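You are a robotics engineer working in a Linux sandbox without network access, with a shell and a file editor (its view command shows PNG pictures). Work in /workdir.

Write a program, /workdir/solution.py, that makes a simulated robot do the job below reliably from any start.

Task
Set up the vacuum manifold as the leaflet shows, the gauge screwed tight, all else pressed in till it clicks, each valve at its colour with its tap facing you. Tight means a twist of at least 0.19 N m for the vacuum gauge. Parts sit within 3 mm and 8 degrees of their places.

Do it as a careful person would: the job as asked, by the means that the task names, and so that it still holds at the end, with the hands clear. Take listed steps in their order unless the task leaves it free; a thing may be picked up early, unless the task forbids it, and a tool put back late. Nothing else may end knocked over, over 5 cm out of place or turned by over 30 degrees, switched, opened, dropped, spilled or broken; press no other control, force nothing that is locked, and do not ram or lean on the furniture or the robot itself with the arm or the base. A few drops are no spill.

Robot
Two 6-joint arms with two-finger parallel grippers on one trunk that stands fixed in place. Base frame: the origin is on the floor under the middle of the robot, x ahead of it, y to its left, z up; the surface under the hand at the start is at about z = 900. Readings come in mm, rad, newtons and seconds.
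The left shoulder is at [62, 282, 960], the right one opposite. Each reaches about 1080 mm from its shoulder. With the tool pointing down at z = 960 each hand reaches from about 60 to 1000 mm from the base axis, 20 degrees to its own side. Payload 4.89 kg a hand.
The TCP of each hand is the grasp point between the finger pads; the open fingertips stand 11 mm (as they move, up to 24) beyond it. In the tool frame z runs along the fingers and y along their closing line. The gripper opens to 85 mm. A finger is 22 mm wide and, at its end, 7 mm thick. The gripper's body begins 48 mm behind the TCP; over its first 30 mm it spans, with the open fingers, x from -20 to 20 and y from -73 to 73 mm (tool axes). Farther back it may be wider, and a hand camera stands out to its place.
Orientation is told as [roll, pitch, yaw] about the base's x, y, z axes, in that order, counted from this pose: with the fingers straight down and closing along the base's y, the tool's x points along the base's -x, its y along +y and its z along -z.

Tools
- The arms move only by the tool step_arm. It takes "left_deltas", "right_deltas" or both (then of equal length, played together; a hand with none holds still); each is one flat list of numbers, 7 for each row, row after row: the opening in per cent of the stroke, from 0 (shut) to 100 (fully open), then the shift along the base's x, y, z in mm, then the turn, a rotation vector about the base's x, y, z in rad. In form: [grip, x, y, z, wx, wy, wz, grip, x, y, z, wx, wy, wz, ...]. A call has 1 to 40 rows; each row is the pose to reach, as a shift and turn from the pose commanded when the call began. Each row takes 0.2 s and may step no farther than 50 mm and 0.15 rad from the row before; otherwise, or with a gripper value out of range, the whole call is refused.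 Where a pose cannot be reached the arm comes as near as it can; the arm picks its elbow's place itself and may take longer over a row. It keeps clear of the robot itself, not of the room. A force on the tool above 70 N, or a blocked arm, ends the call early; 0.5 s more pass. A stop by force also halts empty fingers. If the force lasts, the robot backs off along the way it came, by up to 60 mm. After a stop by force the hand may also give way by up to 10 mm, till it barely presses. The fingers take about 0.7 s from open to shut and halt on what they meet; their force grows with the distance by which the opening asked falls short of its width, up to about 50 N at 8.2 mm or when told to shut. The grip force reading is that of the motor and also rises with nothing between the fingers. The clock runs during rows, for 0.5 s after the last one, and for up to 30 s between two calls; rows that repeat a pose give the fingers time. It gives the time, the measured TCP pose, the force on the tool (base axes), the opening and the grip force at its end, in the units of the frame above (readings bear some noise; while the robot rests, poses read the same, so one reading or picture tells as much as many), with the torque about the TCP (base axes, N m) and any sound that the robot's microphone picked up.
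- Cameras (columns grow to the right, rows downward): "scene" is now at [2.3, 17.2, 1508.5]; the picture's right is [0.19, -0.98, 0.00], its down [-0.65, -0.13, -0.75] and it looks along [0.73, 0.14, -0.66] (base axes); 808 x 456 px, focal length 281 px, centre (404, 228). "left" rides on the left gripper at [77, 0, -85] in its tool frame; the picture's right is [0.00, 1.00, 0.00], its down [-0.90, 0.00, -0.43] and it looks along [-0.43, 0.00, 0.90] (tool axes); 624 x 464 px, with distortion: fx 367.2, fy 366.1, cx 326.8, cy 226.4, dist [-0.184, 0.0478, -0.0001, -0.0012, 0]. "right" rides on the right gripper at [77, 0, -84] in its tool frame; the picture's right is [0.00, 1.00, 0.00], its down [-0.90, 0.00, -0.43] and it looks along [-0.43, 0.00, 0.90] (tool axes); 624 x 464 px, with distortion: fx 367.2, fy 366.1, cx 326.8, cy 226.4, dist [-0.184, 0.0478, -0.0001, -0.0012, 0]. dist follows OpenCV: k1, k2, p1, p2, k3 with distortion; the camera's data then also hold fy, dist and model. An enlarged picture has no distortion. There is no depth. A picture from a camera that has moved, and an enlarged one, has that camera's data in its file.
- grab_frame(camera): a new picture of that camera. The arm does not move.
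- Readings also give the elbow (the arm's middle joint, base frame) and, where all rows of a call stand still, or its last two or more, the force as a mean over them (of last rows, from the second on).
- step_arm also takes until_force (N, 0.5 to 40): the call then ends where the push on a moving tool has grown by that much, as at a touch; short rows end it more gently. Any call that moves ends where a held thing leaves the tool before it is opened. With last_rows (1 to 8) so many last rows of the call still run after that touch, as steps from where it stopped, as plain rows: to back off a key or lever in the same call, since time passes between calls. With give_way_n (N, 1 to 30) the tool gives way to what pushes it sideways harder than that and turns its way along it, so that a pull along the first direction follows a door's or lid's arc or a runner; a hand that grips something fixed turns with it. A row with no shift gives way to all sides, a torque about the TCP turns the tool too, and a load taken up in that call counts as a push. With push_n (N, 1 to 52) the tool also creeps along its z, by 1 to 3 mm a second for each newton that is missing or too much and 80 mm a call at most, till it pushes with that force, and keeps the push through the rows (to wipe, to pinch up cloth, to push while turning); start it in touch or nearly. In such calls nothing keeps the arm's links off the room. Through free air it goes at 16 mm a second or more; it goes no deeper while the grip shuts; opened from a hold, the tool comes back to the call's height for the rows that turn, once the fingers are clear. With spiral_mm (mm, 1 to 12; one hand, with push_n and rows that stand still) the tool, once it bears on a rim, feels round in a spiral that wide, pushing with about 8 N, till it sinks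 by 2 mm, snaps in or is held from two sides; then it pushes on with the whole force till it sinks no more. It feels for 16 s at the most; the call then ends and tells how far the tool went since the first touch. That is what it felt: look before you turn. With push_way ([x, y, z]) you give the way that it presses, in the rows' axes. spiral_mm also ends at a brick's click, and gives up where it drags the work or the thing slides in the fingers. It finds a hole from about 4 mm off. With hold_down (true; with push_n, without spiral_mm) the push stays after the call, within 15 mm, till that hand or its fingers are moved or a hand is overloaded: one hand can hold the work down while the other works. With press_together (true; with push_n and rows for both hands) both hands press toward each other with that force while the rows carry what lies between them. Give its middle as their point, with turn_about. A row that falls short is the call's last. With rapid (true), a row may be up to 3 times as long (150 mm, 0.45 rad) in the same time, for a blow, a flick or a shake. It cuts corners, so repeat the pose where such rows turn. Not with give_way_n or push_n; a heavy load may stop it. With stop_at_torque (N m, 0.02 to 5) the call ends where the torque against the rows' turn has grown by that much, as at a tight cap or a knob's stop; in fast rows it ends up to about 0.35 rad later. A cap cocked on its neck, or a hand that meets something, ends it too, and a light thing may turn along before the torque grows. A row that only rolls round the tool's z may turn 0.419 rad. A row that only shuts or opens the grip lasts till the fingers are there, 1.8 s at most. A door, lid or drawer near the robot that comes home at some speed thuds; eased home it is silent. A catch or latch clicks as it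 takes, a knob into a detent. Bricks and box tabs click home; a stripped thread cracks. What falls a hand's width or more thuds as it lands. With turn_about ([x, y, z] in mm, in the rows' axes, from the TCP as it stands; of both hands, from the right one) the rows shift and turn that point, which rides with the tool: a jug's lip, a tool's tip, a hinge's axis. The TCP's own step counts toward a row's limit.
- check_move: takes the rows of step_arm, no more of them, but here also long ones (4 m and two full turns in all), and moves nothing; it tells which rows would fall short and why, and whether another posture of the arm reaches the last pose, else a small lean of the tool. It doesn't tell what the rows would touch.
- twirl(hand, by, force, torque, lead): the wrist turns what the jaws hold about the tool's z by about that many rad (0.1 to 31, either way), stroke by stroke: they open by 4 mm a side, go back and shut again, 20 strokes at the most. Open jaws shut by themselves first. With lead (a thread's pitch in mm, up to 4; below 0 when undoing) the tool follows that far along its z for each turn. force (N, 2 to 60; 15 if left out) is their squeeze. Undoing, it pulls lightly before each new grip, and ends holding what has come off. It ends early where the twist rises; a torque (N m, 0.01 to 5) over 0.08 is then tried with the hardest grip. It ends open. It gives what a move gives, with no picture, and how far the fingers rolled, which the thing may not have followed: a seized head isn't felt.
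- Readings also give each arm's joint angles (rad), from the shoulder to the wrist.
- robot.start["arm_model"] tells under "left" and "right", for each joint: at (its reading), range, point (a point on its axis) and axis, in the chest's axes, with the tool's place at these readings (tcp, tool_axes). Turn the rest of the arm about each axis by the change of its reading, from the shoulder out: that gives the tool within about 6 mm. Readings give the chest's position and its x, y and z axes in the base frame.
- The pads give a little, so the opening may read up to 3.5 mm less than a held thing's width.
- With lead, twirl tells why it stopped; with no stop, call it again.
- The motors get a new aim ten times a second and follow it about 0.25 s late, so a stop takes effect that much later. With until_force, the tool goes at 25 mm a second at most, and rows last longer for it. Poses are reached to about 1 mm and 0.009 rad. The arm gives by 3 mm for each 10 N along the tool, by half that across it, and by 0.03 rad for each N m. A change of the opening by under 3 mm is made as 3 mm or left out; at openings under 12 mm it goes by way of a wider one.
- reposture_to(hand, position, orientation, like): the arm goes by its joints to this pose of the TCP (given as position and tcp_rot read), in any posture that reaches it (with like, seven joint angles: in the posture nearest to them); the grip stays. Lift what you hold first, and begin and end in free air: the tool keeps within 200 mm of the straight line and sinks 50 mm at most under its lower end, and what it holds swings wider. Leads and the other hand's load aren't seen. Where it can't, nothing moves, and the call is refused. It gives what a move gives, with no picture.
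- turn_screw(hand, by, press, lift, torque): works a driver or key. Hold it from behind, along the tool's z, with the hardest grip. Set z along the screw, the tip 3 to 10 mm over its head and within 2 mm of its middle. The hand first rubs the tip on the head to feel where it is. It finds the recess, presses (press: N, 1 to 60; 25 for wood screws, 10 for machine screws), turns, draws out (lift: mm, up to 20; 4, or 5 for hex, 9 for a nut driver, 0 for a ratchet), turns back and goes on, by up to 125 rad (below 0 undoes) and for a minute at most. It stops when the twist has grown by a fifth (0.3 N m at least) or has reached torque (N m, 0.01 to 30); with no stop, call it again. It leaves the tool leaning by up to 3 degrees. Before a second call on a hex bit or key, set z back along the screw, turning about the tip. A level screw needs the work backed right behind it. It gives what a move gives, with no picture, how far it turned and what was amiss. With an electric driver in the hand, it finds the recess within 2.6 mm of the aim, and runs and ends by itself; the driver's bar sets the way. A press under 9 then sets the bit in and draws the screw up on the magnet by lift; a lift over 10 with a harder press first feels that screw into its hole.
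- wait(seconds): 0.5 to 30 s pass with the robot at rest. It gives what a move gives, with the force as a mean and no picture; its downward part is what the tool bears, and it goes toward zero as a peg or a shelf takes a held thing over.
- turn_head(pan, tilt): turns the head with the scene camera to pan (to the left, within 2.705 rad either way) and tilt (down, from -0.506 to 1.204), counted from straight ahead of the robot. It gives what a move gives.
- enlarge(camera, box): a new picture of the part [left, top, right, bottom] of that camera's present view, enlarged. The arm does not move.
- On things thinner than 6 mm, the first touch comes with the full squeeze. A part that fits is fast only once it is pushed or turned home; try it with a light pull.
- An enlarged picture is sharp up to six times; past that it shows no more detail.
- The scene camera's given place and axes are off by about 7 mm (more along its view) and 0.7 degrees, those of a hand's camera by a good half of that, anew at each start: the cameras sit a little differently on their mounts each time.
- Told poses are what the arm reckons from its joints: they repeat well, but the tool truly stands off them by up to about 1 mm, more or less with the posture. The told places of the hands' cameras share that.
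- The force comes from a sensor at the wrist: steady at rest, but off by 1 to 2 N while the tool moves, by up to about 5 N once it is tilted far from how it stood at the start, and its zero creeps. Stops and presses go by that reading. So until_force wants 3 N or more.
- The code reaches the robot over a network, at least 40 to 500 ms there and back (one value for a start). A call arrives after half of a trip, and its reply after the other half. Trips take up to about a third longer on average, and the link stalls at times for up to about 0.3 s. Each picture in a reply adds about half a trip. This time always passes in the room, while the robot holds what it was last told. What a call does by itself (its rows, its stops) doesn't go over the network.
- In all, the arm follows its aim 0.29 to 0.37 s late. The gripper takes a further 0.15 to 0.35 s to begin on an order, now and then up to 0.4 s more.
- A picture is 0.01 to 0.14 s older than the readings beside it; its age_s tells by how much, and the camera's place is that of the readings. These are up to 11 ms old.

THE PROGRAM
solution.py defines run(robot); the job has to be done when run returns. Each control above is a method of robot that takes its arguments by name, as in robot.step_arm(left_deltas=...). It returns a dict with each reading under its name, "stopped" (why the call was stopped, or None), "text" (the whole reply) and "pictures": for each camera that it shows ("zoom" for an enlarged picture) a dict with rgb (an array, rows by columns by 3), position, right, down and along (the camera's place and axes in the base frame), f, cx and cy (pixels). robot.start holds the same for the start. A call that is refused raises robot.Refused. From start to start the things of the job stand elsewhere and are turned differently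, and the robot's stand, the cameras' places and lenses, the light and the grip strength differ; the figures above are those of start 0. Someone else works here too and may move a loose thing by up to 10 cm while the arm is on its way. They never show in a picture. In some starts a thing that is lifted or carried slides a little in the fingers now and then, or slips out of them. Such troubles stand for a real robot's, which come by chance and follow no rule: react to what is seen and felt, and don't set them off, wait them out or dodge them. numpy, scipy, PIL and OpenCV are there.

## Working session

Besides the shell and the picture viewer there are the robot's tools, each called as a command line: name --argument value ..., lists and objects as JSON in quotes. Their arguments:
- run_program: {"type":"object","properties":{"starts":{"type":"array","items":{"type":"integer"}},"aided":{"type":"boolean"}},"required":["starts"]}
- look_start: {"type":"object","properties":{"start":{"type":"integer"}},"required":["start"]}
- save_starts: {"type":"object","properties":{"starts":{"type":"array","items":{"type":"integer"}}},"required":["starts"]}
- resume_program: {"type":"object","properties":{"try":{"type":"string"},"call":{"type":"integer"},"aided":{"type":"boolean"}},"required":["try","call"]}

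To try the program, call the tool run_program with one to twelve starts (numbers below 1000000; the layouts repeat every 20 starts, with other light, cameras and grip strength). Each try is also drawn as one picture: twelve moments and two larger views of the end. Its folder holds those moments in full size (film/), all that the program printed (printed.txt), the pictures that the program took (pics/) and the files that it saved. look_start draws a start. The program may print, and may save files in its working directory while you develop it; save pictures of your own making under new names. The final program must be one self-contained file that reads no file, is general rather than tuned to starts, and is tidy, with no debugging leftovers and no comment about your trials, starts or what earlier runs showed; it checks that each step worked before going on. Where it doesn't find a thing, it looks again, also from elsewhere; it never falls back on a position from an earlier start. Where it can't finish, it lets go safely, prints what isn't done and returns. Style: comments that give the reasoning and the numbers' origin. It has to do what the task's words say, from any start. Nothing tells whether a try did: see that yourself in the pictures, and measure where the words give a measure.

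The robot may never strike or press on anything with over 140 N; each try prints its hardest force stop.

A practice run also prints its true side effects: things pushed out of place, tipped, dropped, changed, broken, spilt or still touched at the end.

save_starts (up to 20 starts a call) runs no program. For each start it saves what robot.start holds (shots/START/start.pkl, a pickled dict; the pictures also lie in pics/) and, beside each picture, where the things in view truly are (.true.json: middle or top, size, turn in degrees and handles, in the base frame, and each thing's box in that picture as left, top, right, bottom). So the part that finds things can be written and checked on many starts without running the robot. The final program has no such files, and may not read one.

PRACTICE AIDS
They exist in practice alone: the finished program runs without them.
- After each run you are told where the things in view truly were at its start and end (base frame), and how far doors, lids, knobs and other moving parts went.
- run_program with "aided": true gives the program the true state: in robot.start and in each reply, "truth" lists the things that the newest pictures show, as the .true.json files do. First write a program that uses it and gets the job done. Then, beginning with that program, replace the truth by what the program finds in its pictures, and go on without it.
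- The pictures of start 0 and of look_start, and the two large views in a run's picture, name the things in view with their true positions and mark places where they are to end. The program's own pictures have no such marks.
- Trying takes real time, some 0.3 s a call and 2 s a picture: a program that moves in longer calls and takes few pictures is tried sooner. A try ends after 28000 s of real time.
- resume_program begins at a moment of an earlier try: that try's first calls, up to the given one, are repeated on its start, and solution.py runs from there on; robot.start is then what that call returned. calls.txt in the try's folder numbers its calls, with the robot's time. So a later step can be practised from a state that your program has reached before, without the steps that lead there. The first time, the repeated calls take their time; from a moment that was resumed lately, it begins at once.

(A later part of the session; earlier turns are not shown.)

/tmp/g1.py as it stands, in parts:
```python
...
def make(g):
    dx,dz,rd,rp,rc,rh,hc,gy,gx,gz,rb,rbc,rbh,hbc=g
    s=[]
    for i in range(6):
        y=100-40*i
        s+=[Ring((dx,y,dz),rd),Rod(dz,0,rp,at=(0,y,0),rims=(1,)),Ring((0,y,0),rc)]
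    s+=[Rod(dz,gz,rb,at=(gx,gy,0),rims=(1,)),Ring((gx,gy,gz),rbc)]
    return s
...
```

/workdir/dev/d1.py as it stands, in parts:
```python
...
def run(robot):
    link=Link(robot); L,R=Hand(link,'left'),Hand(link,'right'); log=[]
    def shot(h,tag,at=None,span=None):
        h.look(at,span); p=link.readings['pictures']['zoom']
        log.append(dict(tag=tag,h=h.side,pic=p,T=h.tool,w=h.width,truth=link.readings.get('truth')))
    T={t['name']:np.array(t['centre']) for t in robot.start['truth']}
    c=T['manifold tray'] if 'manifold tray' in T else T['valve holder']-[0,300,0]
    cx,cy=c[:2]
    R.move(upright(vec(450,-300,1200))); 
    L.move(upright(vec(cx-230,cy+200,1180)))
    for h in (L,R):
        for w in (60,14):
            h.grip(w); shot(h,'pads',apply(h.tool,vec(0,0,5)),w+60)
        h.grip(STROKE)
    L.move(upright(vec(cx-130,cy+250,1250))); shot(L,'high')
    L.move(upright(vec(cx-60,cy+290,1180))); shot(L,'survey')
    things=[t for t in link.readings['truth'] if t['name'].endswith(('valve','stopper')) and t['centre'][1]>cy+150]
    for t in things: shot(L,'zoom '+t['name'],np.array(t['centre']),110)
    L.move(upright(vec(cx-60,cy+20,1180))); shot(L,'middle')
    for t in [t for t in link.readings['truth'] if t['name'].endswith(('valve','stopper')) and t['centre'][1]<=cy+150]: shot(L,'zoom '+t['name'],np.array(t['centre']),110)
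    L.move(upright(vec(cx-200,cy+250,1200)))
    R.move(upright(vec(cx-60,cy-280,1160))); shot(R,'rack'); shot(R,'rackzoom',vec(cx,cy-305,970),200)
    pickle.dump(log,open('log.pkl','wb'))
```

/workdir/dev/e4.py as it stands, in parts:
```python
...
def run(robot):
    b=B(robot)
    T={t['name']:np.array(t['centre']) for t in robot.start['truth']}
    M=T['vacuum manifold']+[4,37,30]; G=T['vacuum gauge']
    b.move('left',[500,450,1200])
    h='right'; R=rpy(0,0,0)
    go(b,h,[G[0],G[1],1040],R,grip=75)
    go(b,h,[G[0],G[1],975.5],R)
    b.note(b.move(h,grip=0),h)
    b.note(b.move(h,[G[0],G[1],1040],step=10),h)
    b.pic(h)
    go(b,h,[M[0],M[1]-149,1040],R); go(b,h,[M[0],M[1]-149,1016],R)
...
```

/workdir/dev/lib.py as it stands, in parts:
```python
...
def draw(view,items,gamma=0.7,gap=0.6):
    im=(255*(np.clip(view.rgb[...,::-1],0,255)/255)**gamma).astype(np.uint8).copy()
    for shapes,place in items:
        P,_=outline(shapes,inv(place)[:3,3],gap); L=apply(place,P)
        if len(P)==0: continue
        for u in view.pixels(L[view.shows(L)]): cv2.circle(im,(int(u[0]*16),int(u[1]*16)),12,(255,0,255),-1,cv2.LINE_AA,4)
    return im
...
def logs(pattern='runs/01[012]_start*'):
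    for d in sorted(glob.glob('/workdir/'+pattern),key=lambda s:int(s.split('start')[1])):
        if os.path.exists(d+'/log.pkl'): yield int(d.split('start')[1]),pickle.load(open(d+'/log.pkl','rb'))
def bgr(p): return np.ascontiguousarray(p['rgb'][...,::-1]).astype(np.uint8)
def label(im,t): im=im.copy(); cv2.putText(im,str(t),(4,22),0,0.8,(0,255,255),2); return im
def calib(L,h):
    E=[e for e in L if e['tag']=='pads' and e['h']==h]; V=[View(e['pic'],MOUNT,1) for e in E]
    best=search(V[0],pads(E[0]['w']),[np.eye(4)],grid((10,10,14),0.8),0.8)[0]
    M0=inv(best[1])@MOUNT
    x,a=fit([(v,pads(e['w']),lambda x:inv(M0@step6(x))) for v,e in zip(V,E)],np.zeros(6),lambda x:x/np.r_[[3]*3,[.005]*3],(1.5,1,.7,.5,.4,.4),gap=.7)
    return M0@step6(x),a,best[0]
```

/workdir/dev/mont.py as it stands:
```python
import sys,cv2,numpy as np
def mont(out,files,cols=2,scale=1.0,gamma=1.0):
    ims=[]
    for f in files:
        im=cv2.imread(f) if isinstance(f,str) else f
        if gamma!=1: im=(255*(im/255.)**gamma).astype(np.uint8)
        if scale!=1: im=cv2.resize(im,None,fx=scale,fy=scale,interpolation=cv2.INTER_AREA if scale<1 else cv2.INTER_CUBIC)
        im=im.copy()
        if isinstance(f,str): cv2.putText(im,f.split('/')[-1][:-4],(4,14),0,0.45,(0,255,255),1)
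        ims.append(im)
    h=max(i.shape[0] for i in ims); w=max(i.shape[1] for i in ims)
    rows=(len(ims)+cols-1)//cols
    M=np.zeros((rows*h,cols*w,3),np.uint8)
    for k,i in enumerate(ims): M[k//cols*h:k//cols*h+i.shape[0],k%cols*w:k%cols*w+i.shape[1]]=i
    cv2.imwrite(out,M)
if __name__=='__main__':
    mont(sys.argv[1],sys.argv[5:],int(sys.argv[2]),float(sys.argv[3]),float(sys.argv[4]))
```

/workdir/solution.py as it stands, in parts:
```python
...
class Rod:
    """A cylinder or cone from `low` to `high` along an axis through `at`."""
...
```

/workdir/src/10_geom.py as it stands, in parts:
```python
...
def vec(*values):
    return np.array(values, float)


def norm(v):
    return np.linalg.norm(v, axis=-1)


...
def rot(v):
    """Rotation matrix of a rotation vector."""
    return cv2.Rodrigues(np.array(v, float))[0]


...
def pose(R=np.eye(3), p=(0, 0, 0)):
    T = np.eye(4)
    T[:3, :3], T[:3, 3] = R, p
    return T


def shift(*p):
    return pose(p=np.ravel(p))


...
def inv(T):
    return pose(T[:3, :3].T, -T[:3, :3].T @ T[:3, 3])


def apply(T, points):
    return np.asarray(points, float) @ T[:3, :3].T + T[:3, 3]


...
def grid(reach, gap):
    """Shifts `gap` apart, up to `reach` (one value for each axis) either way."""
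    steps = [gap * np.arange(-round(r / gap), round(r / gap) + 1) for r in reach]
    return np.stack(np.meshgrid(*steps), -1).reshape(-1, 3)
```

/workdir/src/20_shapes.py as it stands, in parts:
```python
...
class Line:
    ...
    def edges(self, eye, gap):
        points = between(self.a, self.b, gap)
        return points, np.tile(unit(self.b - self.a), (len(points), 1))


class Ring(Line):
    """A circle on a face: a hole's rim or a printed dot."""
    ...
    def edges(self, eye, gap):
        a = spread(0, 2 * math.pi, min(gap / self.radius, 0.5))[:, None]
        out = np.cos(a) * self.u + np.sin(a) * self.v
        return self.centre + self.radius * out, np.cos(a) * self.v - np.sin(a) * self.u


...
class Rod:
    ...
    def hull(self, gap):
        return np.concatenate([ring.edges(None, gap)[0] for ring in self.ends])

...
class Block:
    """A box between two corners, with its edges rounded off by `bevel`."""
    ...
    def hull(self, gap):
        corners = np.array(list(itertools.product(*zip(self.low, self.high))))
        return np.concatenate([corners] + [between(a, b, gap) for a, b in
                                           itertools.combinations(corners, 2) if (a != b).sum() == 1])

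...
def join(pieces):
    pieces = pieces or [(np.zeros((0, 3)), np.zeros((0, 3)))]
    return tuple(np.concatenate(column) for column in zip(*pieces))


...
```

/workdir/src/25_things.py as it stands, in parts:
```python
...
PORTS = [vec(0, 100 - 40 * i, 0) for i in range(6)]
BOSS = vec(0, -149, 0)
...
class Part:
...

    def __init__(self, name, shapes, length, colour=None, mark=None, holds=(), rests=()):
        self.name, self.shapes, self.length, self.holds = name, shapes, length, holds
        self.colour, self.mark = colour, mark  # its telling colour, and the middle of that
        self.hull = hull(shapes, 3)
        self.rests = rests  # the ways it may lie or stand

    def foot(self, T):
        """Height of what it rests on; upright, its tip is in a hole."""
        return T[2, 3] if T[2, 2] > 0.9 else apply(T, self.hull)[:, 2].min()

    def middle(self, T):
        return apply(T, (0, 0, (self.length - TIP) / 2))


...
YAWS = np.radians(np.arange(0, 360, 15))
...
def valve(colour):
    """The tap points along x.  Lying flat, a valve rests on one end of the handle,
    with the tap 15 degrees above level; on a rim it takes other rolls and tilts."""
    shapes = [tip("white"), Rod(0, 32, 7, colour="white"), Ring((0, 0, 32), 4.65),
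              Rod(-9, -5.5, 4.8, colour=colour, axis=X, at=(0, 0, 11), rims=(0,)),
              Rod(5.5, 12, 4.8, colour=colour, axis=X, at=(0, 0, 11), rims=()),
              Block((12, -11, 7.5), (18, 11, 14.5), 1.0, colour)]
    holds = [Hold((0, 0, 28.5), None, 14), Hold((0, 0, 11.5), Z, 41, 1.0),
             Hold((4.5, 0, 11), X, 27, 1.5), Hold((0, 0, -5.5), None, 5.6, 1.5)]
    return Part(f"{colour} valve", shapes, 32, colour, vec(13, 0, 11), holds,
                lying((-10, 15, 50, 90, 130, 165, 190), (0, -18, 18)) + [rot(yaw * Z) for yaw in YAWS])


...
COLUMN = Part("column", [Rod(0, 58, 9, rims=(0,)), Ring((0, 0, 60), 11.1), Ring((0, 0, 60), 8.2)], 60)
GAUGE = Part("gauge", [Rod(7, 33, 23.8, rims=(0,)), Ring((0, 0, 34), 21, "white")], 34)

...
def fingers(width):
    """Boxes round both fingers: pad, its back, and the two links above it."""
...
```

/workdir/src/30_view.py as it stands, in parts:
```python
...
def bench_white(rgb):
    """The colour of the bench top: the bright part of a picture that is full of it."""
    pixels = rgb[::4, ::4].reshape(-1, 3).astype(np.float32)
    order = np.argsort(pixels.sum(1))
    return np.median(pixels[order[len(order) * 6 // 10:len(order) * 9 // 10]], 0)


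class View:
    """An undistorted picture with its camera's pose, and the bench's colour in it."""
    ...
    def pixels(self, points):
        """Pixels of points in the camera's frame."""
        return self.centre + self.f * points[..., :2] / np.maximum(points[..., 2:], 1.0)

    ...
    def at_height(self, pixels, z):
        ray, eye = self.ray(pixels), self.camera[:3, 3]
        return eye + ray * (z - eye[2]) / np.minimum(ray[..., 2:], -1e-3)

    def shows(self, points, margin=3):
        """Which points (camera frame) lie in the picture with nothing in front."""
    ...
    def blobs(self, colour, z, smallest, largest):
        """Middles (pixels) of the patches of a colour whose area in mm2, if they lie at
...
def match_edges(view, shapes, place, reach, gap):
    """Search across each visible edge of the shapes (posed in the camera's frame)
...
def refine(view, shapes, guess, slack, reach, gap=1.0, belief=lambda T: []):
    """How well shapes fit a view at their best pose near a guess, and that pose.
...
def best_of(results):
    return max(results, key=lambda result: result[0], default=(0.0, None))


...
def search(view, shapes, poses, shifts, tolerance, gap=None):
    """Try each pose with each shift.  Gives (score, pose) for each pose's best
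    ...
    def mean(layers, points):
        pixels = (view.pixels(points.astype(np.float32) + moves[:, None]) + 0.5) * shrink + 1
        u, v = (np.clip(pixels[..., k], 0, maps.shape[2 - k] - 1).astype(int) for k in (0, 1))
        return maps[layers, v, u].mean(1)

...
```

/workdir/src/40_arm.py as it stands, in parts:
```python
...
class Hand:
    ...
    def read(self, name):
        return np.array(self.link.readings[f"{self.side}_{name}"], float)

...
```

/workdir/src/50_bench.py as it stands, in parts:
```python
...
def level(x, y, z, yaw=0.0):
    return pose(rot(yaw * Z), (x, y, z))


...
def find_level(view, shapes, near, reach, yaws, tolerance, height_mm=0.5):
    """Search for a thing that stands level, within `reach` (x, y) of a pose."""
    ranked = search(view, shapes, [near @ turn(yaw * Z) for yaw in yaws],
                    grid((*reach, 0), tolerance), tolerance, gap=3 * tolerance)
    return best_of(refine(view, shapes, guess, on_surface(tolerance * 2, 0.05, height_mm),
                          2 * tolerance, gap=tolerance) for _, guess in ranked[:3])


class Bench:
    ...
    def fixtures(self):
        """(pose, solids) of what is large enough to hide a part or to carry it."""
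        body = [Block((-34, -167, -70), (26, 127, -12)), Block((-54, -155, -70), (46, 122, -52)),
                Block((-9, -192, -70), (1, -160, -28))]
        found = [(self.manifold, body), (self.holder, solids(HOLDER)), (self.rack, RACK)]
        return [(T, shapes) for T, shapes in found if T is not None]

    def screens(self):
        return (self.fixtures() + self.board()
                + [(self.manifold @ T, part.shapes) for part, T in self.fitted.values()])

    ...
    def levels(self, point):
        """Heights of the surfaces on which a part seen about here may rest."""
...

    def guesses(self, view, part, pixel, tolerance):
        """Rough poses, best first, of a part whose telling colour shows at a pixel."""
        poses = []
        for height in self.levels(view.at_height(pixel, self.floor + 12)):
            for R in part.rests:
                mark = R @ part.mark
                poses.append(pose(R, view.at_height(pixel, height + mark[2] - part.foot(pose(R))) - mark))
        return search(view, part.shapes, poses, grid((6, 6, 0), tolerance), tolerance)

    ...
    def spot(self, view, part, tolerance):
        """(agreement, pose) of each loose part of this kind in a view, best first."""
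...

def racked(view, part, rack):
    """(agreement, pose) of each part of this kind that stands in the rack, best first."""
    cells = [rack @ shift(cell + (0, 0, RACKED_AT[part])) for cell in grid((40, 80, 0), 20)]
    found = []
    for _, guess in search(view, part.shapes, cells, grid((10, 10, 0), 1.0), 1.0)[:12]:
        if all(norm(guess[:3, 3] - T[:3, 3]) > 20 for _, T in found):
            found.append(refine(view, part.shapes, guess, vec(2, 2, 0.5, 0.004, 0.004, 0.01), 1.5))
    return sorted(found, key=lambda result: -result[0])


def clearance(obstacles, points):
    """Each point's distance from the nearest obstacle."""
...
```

View /workdir/v/a.png

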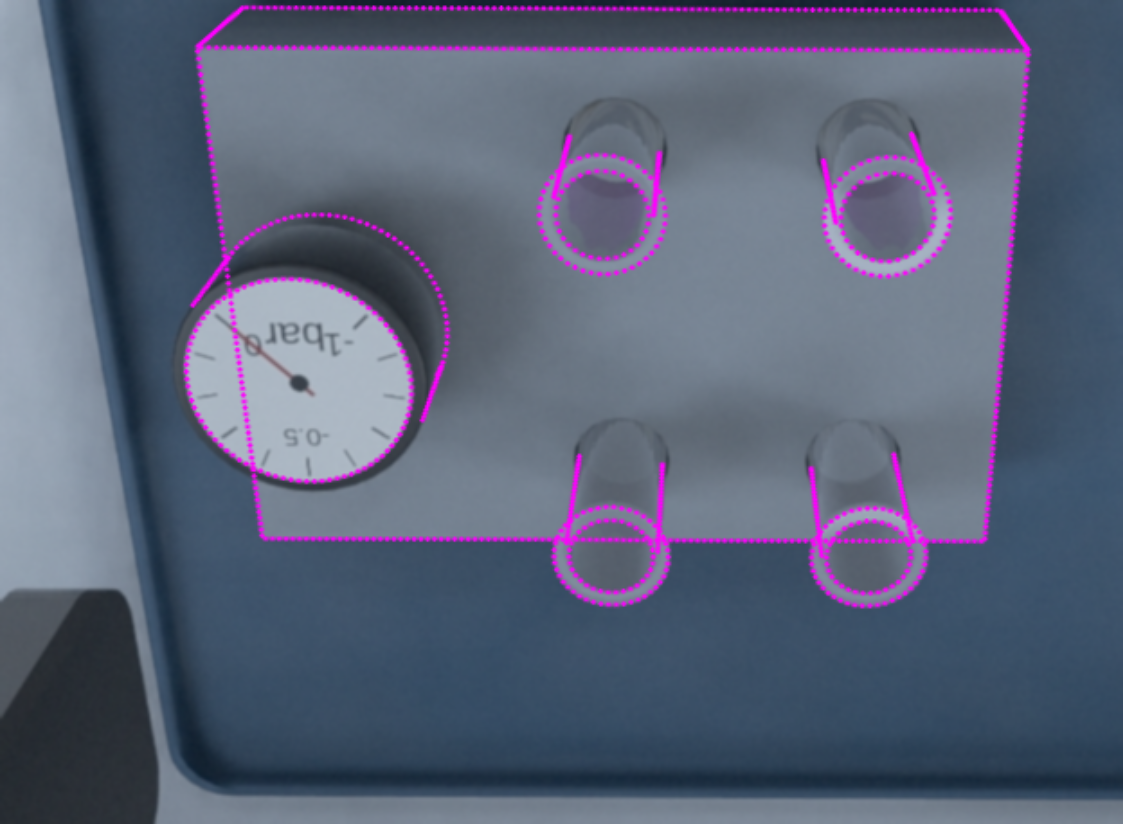

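```bash
cd /workdir && cat > /tmp/t4.py <<'E'
exec(open('/workdir/dev/lib.py').read())
VS=[];RS=[];KS=[]
for s,L in logs():
    M,a,_=calib(L,'right')
    e=[e for e in L if e['tag']=='rack'][0]; z=[e for e in L if e['tag']=='rackzoom'][0]
    N={t['name']:np.array(t['centre']) for t in e['truth']}; c=N['vacuum gauge']+[0,358,0]
    v=View(z['pic'],z['T']@M,bench_white(e['pic']['rgb']))
    VS.append((v,level(c[0],c[1]-358,938))); RS.append((v,level(c[0],c[1]-300,904)))
from scipy.optimize import least_squares
def fitdims(make,g0,sets):
    g=np.array(g0,float); offs=np.zeros((len(sets),3))
    for reach in (3,2,1,.7,.5,.5):
        rows=[];rhs=[];n=len(g);N=n+3*len(sets)
        for k,(v,T) in enumerate(sets):
            pl=inv(v.camera)@shift(offs[k])@T; sh=make(g); P,nr,fo,st,sc=match_edges(v,sh,pl,reach,1.0)
            e=((v.pixels(apply(pl,P))-fo)*nr).sum(1)*sc; J=np.zeros((len(P),N)); eye=inv(pl)[:3,3]
            from scipy.spatial import cKDTree
            A,_=join([s.edges(eye,1.0) for s in sh]); idx=cKDTree(A).query(P)[1]
            for i in range(n):
                for d in (1e-3,-1e-3):
                    B,_=join([s.edges(eye,1.0) for s in make(g+d*np.eye(n)[i])])
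                    if len(B)==len(A): J[:,i]=(((v.pixels(apply(pl,B[idx]))-fo)*nr).sum(1)*sc-e)/d; break
            for i in range(3): J[:,n+3*k+i]=(((v.pixels(apply(inv(v.camera)@shift(offs[k]+1e-3*np.eye(3)[i])@T,P))-fo)*nr).sum(1)*sc-e)/1e-3
            w=np.sqrt(st)/(1+(e/max(.3*reach,.6*sc))**2)/(.15+.5*sc); rows.append(J*w[:,None]); rhs.append(-e*w)
        pr=np.r_[[.3]*n,[3.]*(N-n)]
        d=np.linalg.lstsq(np.vstack(rows+[np.diag(pr)]),np.concatenate(rhs+[-pr*np.r_[np.zeros(n),offs.ravel()]]),rcond=None)[0]
        g+=d[:n]; offs+=d[n:].reshape(-1,3)
    return g,offs.mean(0),offs.std(0)
print(fitdims(lambda g:[Rod(g[0],g[1],g[2]),Ring((0,0,g[3]),g[4])],[9,33,23.8,34,21],VS))
print(fitdims(lambda g:[Block((-g[0],-g[1],0),(g[0],g[1],g[2]))],[55,80,34],RS))
E
python3 /tmp/t4.py
cat > /tmp/t5.py <<'E'
exec(open('/workdir/dev/lib.py').read())
P=pickle.load(open('/tmp/parts.pkl','rb'))
ims=[]
for s,L in logs():
    d=P[s]; b=Bench(); e=[e for e in L if e['tag']=='survey'][0]
    N={t['name']:np.array(t['centre']) for t in e['truth']}; c=N['valve holder']-[0,300,0]
    v=View(e['pic'],e['T']@d['M'],d['W']); t0=time.time()
    sc,b.tray=find_level(v,TRAY,level(c[0]+15,c[1]-20,904),(45,45),np.radians([-2,0,2]),2.5,0.1)
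    b.manifold=level(c[0]-46,c[1]+35,964); b.holder=level(c[0],c[1]+300,904)
    print(s,f'tray {sc:.2f}',b.tray[:3,3]-[c[0],c[1],904],end=' | ')
    for z in L:
        if not z['tag'].startswith('zoom'): continue
        name=z['tag'][5:]; part=STOPPER if 'stopper' in name else VALVES[name.split()[0]]
        v=View(z['pic'],z['T']@d['M'],d['W']); v.screens=b.screens()+[(z['T'],fingers(85))]
        r=b.spot(v,part,1.2)
        if not r: print(name[:3],'NONE',end=' '); ims.append(label(bgr(z['pic']),s)); continue
        tr=min(np.linalg.norm(np.array(t['centre'])-apply(r[0][1],(4.5*(part is not STOPPER),0,(part.length-9)/2))) for t in z['truth'] if t['name']==name)
        print(f"{name[:3]} {r[0][0]:.2f}/{tr:.1f}",end=' ')
        if r[0][0]<0.5 or tr>2.5: ims.append(label(draw(v,[(part.shapes,inv(v.camera)@r[0][1])]),f'{s} {r[0][0]:.2f}'))
    print(f'{time.time()-t0:.0f}s',flush=True)
ims=[cv2.resize(i,(400,294)) for i in ims][:16]
while len(ims)%4: ims.append(ims[0]*0)
cv2.imwrite('v/a.png',np.vstack([np.hstack(ims[i:i+4]) for i in range(0,len(ims),4)]))
E
python3 /tmp/t5.py
```

```text
(array([11.77, 33.58, 23.45, 33.84, 21.18]), array([-0.01, -0.  ,  0.  ]), array([0.55, 0.58, 0.48]))
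(array([54.81, 79.95, 33.84]), array([-0.29,  0.04, -0.11]), array([0.65, 0.71, 0.58]))
20 tray 0.73 [-3.06 -0.02  0.16] | lue 0.98/61.9 red 0.82/2.8 yel 0.73/1.2 gre 0.81/18.6 blu 0.79/2.0 lue 0.53/2.6 9s
21 tray 0.80 [0.99 1.05 0.26] | lue 0.66/1.2 red 0.63/14.3 yel 0.81/1.6 gre 0.52/12.8 blu 0.77/2.1 lue 0.55/0.9 9s
23 tray 0.86 [0.26 0.79 0.24] | lue 0.68/0.8 lue 0.62/0.8 red 0.78/1.3 yel 0.73/0.9 gre 0.78/1.4 blu 0.77/0.8 9s
24 tray 0.65 [0.67 0.36 0.18] | lue 0.59/1.7 red 0.77/1.5 yel 0.78/1.7 gre 0.76/1.7 blu 0.72/1.9 lue 0.91/99.0 8s
25 tray 0.71 [0.04 0.08 0.27] | red 0.62/14.2 yel 0.81/1.2 gre 0.73/1.3 blu 0.79/1.4 lue 0.59/0.6 lue 0.72/1.3 10s
26 tray 0.74 [-0.63  0.78  0.17] | lue 0.61/0.3 lue 0.69/0.8 red 0.76/1.2 yel 0.78/0.8 gre 0.75/1.4 blu 0.82/0.8 8s
27 tray 0.75 [-0.61 -0.24  0.24] | lue 0.62/1.0 lue 0.61/0.7 red 0.80/1.3 yel 0.83/1.6 gre 0.74/1.5 blu 0.72/1.0 8s
29 tray 0.74 [0.67 0.68 0.14] | lue 0.61/0.3 red 0.74/1.2 yel 0.74/0.9 gre 0.75/1.0 blu 0.81/1.0 lue 0.55/0.9 10s
30 tray 0.77 [-0.09  0.66  0.24] | lue 0.55/0.9 lue 0.61/0.5 red 0.79/1.1 yel 0.74/1.1 gre 0.76/1.2 blu 0.76/1.3 10s
31 tray 0.71 [-1.05 -0.37  0.17] | lue 0.63/2.8 lue 0.59/2.7 red 0.79/1.8 yel 0.70/1.5 gre 0.61/23.3 blu 0.72/1.4 12s
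32 tray 0.71 [-3.39  1.01 -0.06] | lue 0.52/1.9 red 0.78/4.1 yel 0.72/2.8 gre 0.75/4.3 blu 0.58/18.7 lue 0.49/3.3 10s
35 tray 0.83 [-0.26  1.3   0.13] | lue 0.56/1.8 red 0.85/1.8 yel 0.81/1.4 gre 0.82/1.7 blu 0.79/0.9 lue 0.73/0.9 8s
36 tray 0.85 [ 0.12 -0.06  0.19] | lue 0.50/0.7 lue 0.65/1.1 red 0.77/1.2 yel 0.81/1.6 gre 0.73/1.0 blu 0.77/1.3 7s
37 tray 0.62 [0.66 0.57 0.15] | lue 0.62/2.4 red 0.82/1.8 yel 0.77/1.5 gre 0.80/2.1 blu 0.79/1.1 lue 0.61/3.4 8s
38 tray 0.81 [-2.07 -0.27  0.14] | lue 0.52/1.5 red 0.79/2.0 yel 0.84/1.7 gre 0.78/2.5 blu 0.82/1.8 lue 0.81/70.7 9s
39 tray 0.71 [0.83 1.01 0.22] | red 0.85/0.8 yel 0.70/0.2 gre 0.69/0.9 blu 0.74/1.3 lue 0.75/0.3 lue 0.76/61.6 7s
```

View /workdir/v/a.png

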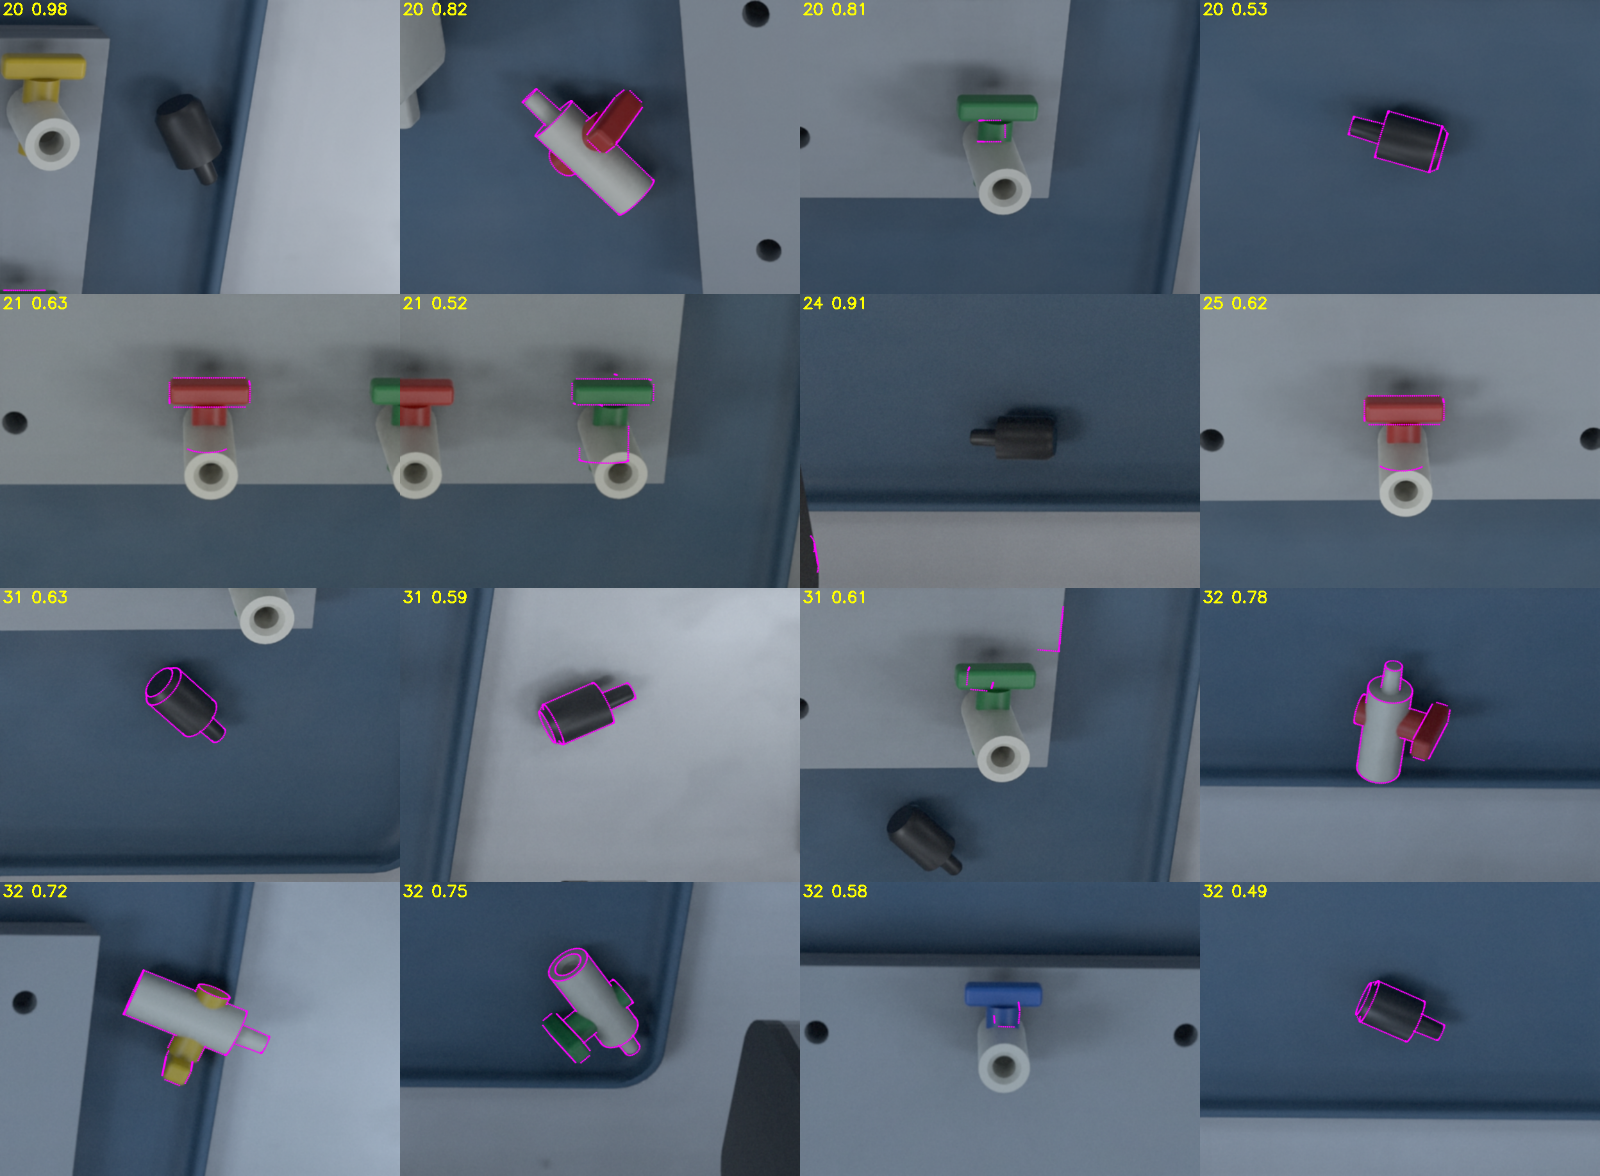

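```bash
cd /workdir && python3 - <<'E'
def sub(f,a,b):
    s=open(f).read(); assert s.count(a)==1,(f,a,s.count(a)); open(f,'w').write(s.replace(a,b))
sub('src/25_things.py','[Rod(7, 33, 23.8, rims=(0,)), Ring((0, 0, 34), 21, "white")]','[Rod(11.8, 33.6, 23.5), Ring((0, 0, 33.8), 21.2, "white")]')
s=open('src/50_bench.py').read()
a=s.index('    def guesses(self'); b=s.index('def racked(')
s=s[:a]+'''    def plausible(self, view, part, place):
        """Whether a part would show fairly whole there, and not be inside a fixture."""
        body = apply(place, part.hull[part.hull[:, 2] > 0])
        return (clearance(self.fixtures(), body).min() > -4
                and view.shows(apply(inv(view.camera), body)).mean() > 0.55)

    def guesses(self, view, part, pixel):
        """Rough poses, best first, of a part whose telling colour shows at a pixel."""
        poses = []
        for height in self.levels(view.at_height(pixel, self.floor + 12)):
            for R in part.rests:
                mark = R @ part.mark
                poses.append(pose(R, view.at_height(pixel, height + mark[2] - part.foot(pose(R))) - mark))
        ranked = search(view, part.shapes, poses, grid((6, 6, 0), 1.2), 1.2)
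        return (T for score, T in ranked if score > 0.15 and self.plausible(view, part, T))

    def settle(self, view, part, guess):
        """Fit a part to a view, knowing that it rests on something."""
        height = min(self.levels(part.middle(guess)), key=lambda z: abs(z - part.foot(guess)))
        score, place = refine(view, part.shapes, guess, vec(4, 4, 4, 0.2, 0.2, 0.2), 2.5,
                              belief=lambda T: [(part.foot(T) - height) / 0.3])
        return score * self.plausible(view, part, place), place

    def sightings(self, view, part):
        """Pixels at which the telling colour of a loose part shows on the bench."""
        taken = [T[:3, 3] + (0, 0, 10) for _, T in self.fitted.values()]
        taken += [BOSS] + [p + (-21, 0, -12) for p in PORTS]
        for pixel in view.blobs(part.colour, self.floor, 30, 900):
            point = view.at_height(pixel, self.floor + 12)
            x, y, _ = apply(inv(self.tray), point)
            if -400 < x < 215 and abs(y) < 650 and all(
                    norm(view.at_height(pixel, p[2]) - p) > 11 for p in apply(self.manifold, taken)):
                tops = [view.at_height(pixel, z + 12) for z in self.levels(point)]
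                if view.shows(apply(inv(view.camera), tops)).any():
                    yield pixel

    def spot(self, view, part, pixel):
        """(agreement, pose) of the part at a sighting.  Where one was seen before, that
        pose is tried first, which saves the search."""
        known = [T for p, T in self.loose if p is part and norm(
            view.at_height(pixel, apply(T, part.mark)[2]) - apply(T, part.mark)) < 12]
        found = [self.settle(view, part, T) for T in known]
        if best_of(found)[0] < part.sure:
            found += [self.settle(view, part, T) for T in itertools.islice(self.guesses(view, part, pixel), 6)]
        return best_of(found)


'''+s[b:]
open('src/50_bench.py','w').write(s)
sub('src/25_things.py','''    def __init__(self, name, shapes, length, colour=None, mark=None, holds=(), rests=()):
        self.name, self.shapes, self.length, self.holds = name, shapes, length, holds
''','''    def __init__(self, name, shapes, length, colour=None, mark=None, holds=(), rests=(), sure=0.5):
        self.name, self.shapes, self.length, self.holds = name, shapes, length, holds
        self.sure = sure  # an agreement that no wrong pose of it reaches
''')
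sub('src/25_things.py','''+ [rot(yaw * Z) for yaw in YAWS])''','''+ [rot(yaw * Z) for yaw in YAWS], 0.65)''')
s=open('/tmp/t5.py').read()
s=s.replace("d=P[s];","d=P[s]; d['M'],ag,_=calib(L,'left');").replace("r=b.spot(v,part,1.2)","r=sorted([b.spot(v,part,p) for p in b.sightings(v,part)],key=lambda r:-r[0]); r=[q for q in r if q[1] is not None]").replace("tr>2.5","tr>4.5")
s=s.replace("print(s,f'tray","print(s,np.round(ag,2),f'tray")
open('/tmp/t5.py','w').write(s)
E
python3 /tmp/t5.py
```

```text
20 [0.89 0.81] tray 0.73 [-3.06 -0.02  0.16] | lue 0.71/2.2 red 0.82/2.8 yel 0.73/1.2 gre 0.69/1.5 blu 0.79/2.0 lue 0.53/2.6 11s
21 [0.88 0.9 ] tray 0.80 [0.99 1.05 0.26] | lue 0.66/1.2 red 0.65/1.9 yel 0.81/1.6 gre 0.66/2.0 blu 0.77/2.1 lue 0.55/0.9 11s
23 [0.9  0.81] tray 0.86 [0.26 0.79 0.24] | lue 0.68/0.9 lue 0.62/0.8 red 0.78/1.3 yel 0.73/0.9 gre 0.78/1.4 blu 0.77/0.8 11s
24 [0.89 0.92] tray 0.65 [0.67 0.36 0.18] | lue 0.59/1.7 red 0.77/1.5 yel 0.78/1.7 gre 0.76/1.7 blu 0.72/1.9 lue 0.55/2.3 8s
25 [0.91 0.94] tray 0.71 [0.04 0.08 0.27] | red 0.69/1.5 yel 0.81/1.2 gre 0.73/1.3 blu 0.79/1.4 lue 0.59/0.6 lue 0.72/1.3 11s
26 [0.9  0.94] tray 0.74 [-0.63  0.78  0.17] | lue 0.61/0.3 lue 0.69/0.8 red 0.76/1.2 yel 0.78/0.8 gre 0.75/1.4 blu 0.82/0.8 8s
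27 [0.92 0.93] tray 0.75 [-0.61 -0.24  0.24] | lue 0.62/1.0 lue 0.61/0.7 red 0.80/1.3 yel 0.83/1.6 gre 0.74/1.5 blu 0.72/1.0 10s
29 [0.9  0.89] tray 0.74 [0.67 0.68 0.14] | lue 0.61/0.3 red 0.74/1.2 yel 0.74/0.9 gre 0.75/1.0 blu 0.81/1.0 lue 0.55/0.9 11s
30 [0.88 0.92] tray 0.77 [-0.09  0.66  0.24] | lue 0.55/0.9 lue 0.61/0.5 red 0.79/1.1 yel 0.74/1.1 gre 0.76/1.2 blu 0.76/1.3 13s
31 [0.88 0.84] tray 0.71 [-1.05 -0.37  0.17] | lue 0.63/2.8 lue 0.59/2.7 red 0.79/1.8 yel 0.70/1.5 gre 0.69/1.5 blu 0.72/1.4 12s
32 [0.86 0.88] tray 0.71 [-3.39  1.01 -0.06] | lue 0.52/1.9 red 0.78/4.1 yel 0.72/2.8 gre 0.75/4.3 blu 0.68/1.9 lue 0.49/3.3 11s
35 [0.87 0.83] tray 0.83 [-0.26  1.3   0.13] | lue 0.56/1.8 red 0.85/1.8 yel 0.81/1.4 gre 0.82/1.7 blu 0.79/0.9 lue 0.73/0.9 13s
36 [0.89 0.92] tray 0.85 [ 0.12 -0.06  0.19] | lue 0.50/0.7 lue 0.65/1.1 red 0.77/1.2 yel 0.81/1.6 gre 0.73/1.0 blu 0.77/1.3 12s
37 [0.92 0.89] tray 0.62 [0.66 0.57 0.15] | lue 0.62/2.4 red 0.82/1.8 yel 0.77/1.5 gre 0.80/2.1 blu 0.79/1.1 lue 0.61/3.4 12s
38 [0.9  0.89] tray 0.81 [-2.07 -0.27  0.14] | lue 0.52/1.5 red 0.79/2.0 yel 0.84/1.7 gre 0.78/2.5 blu 0.82/1.8 lue 0.69/2.8 10s
39 [0.89 0.92] tray 0.71 [0.83 1.01 0.22] | red 0.85/0.8 yel 0.70/0.2 gre 0.69/0.9 blu 0.74/1.3 lue 0.75/0.3 lue 0.59/0.4 15s
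```

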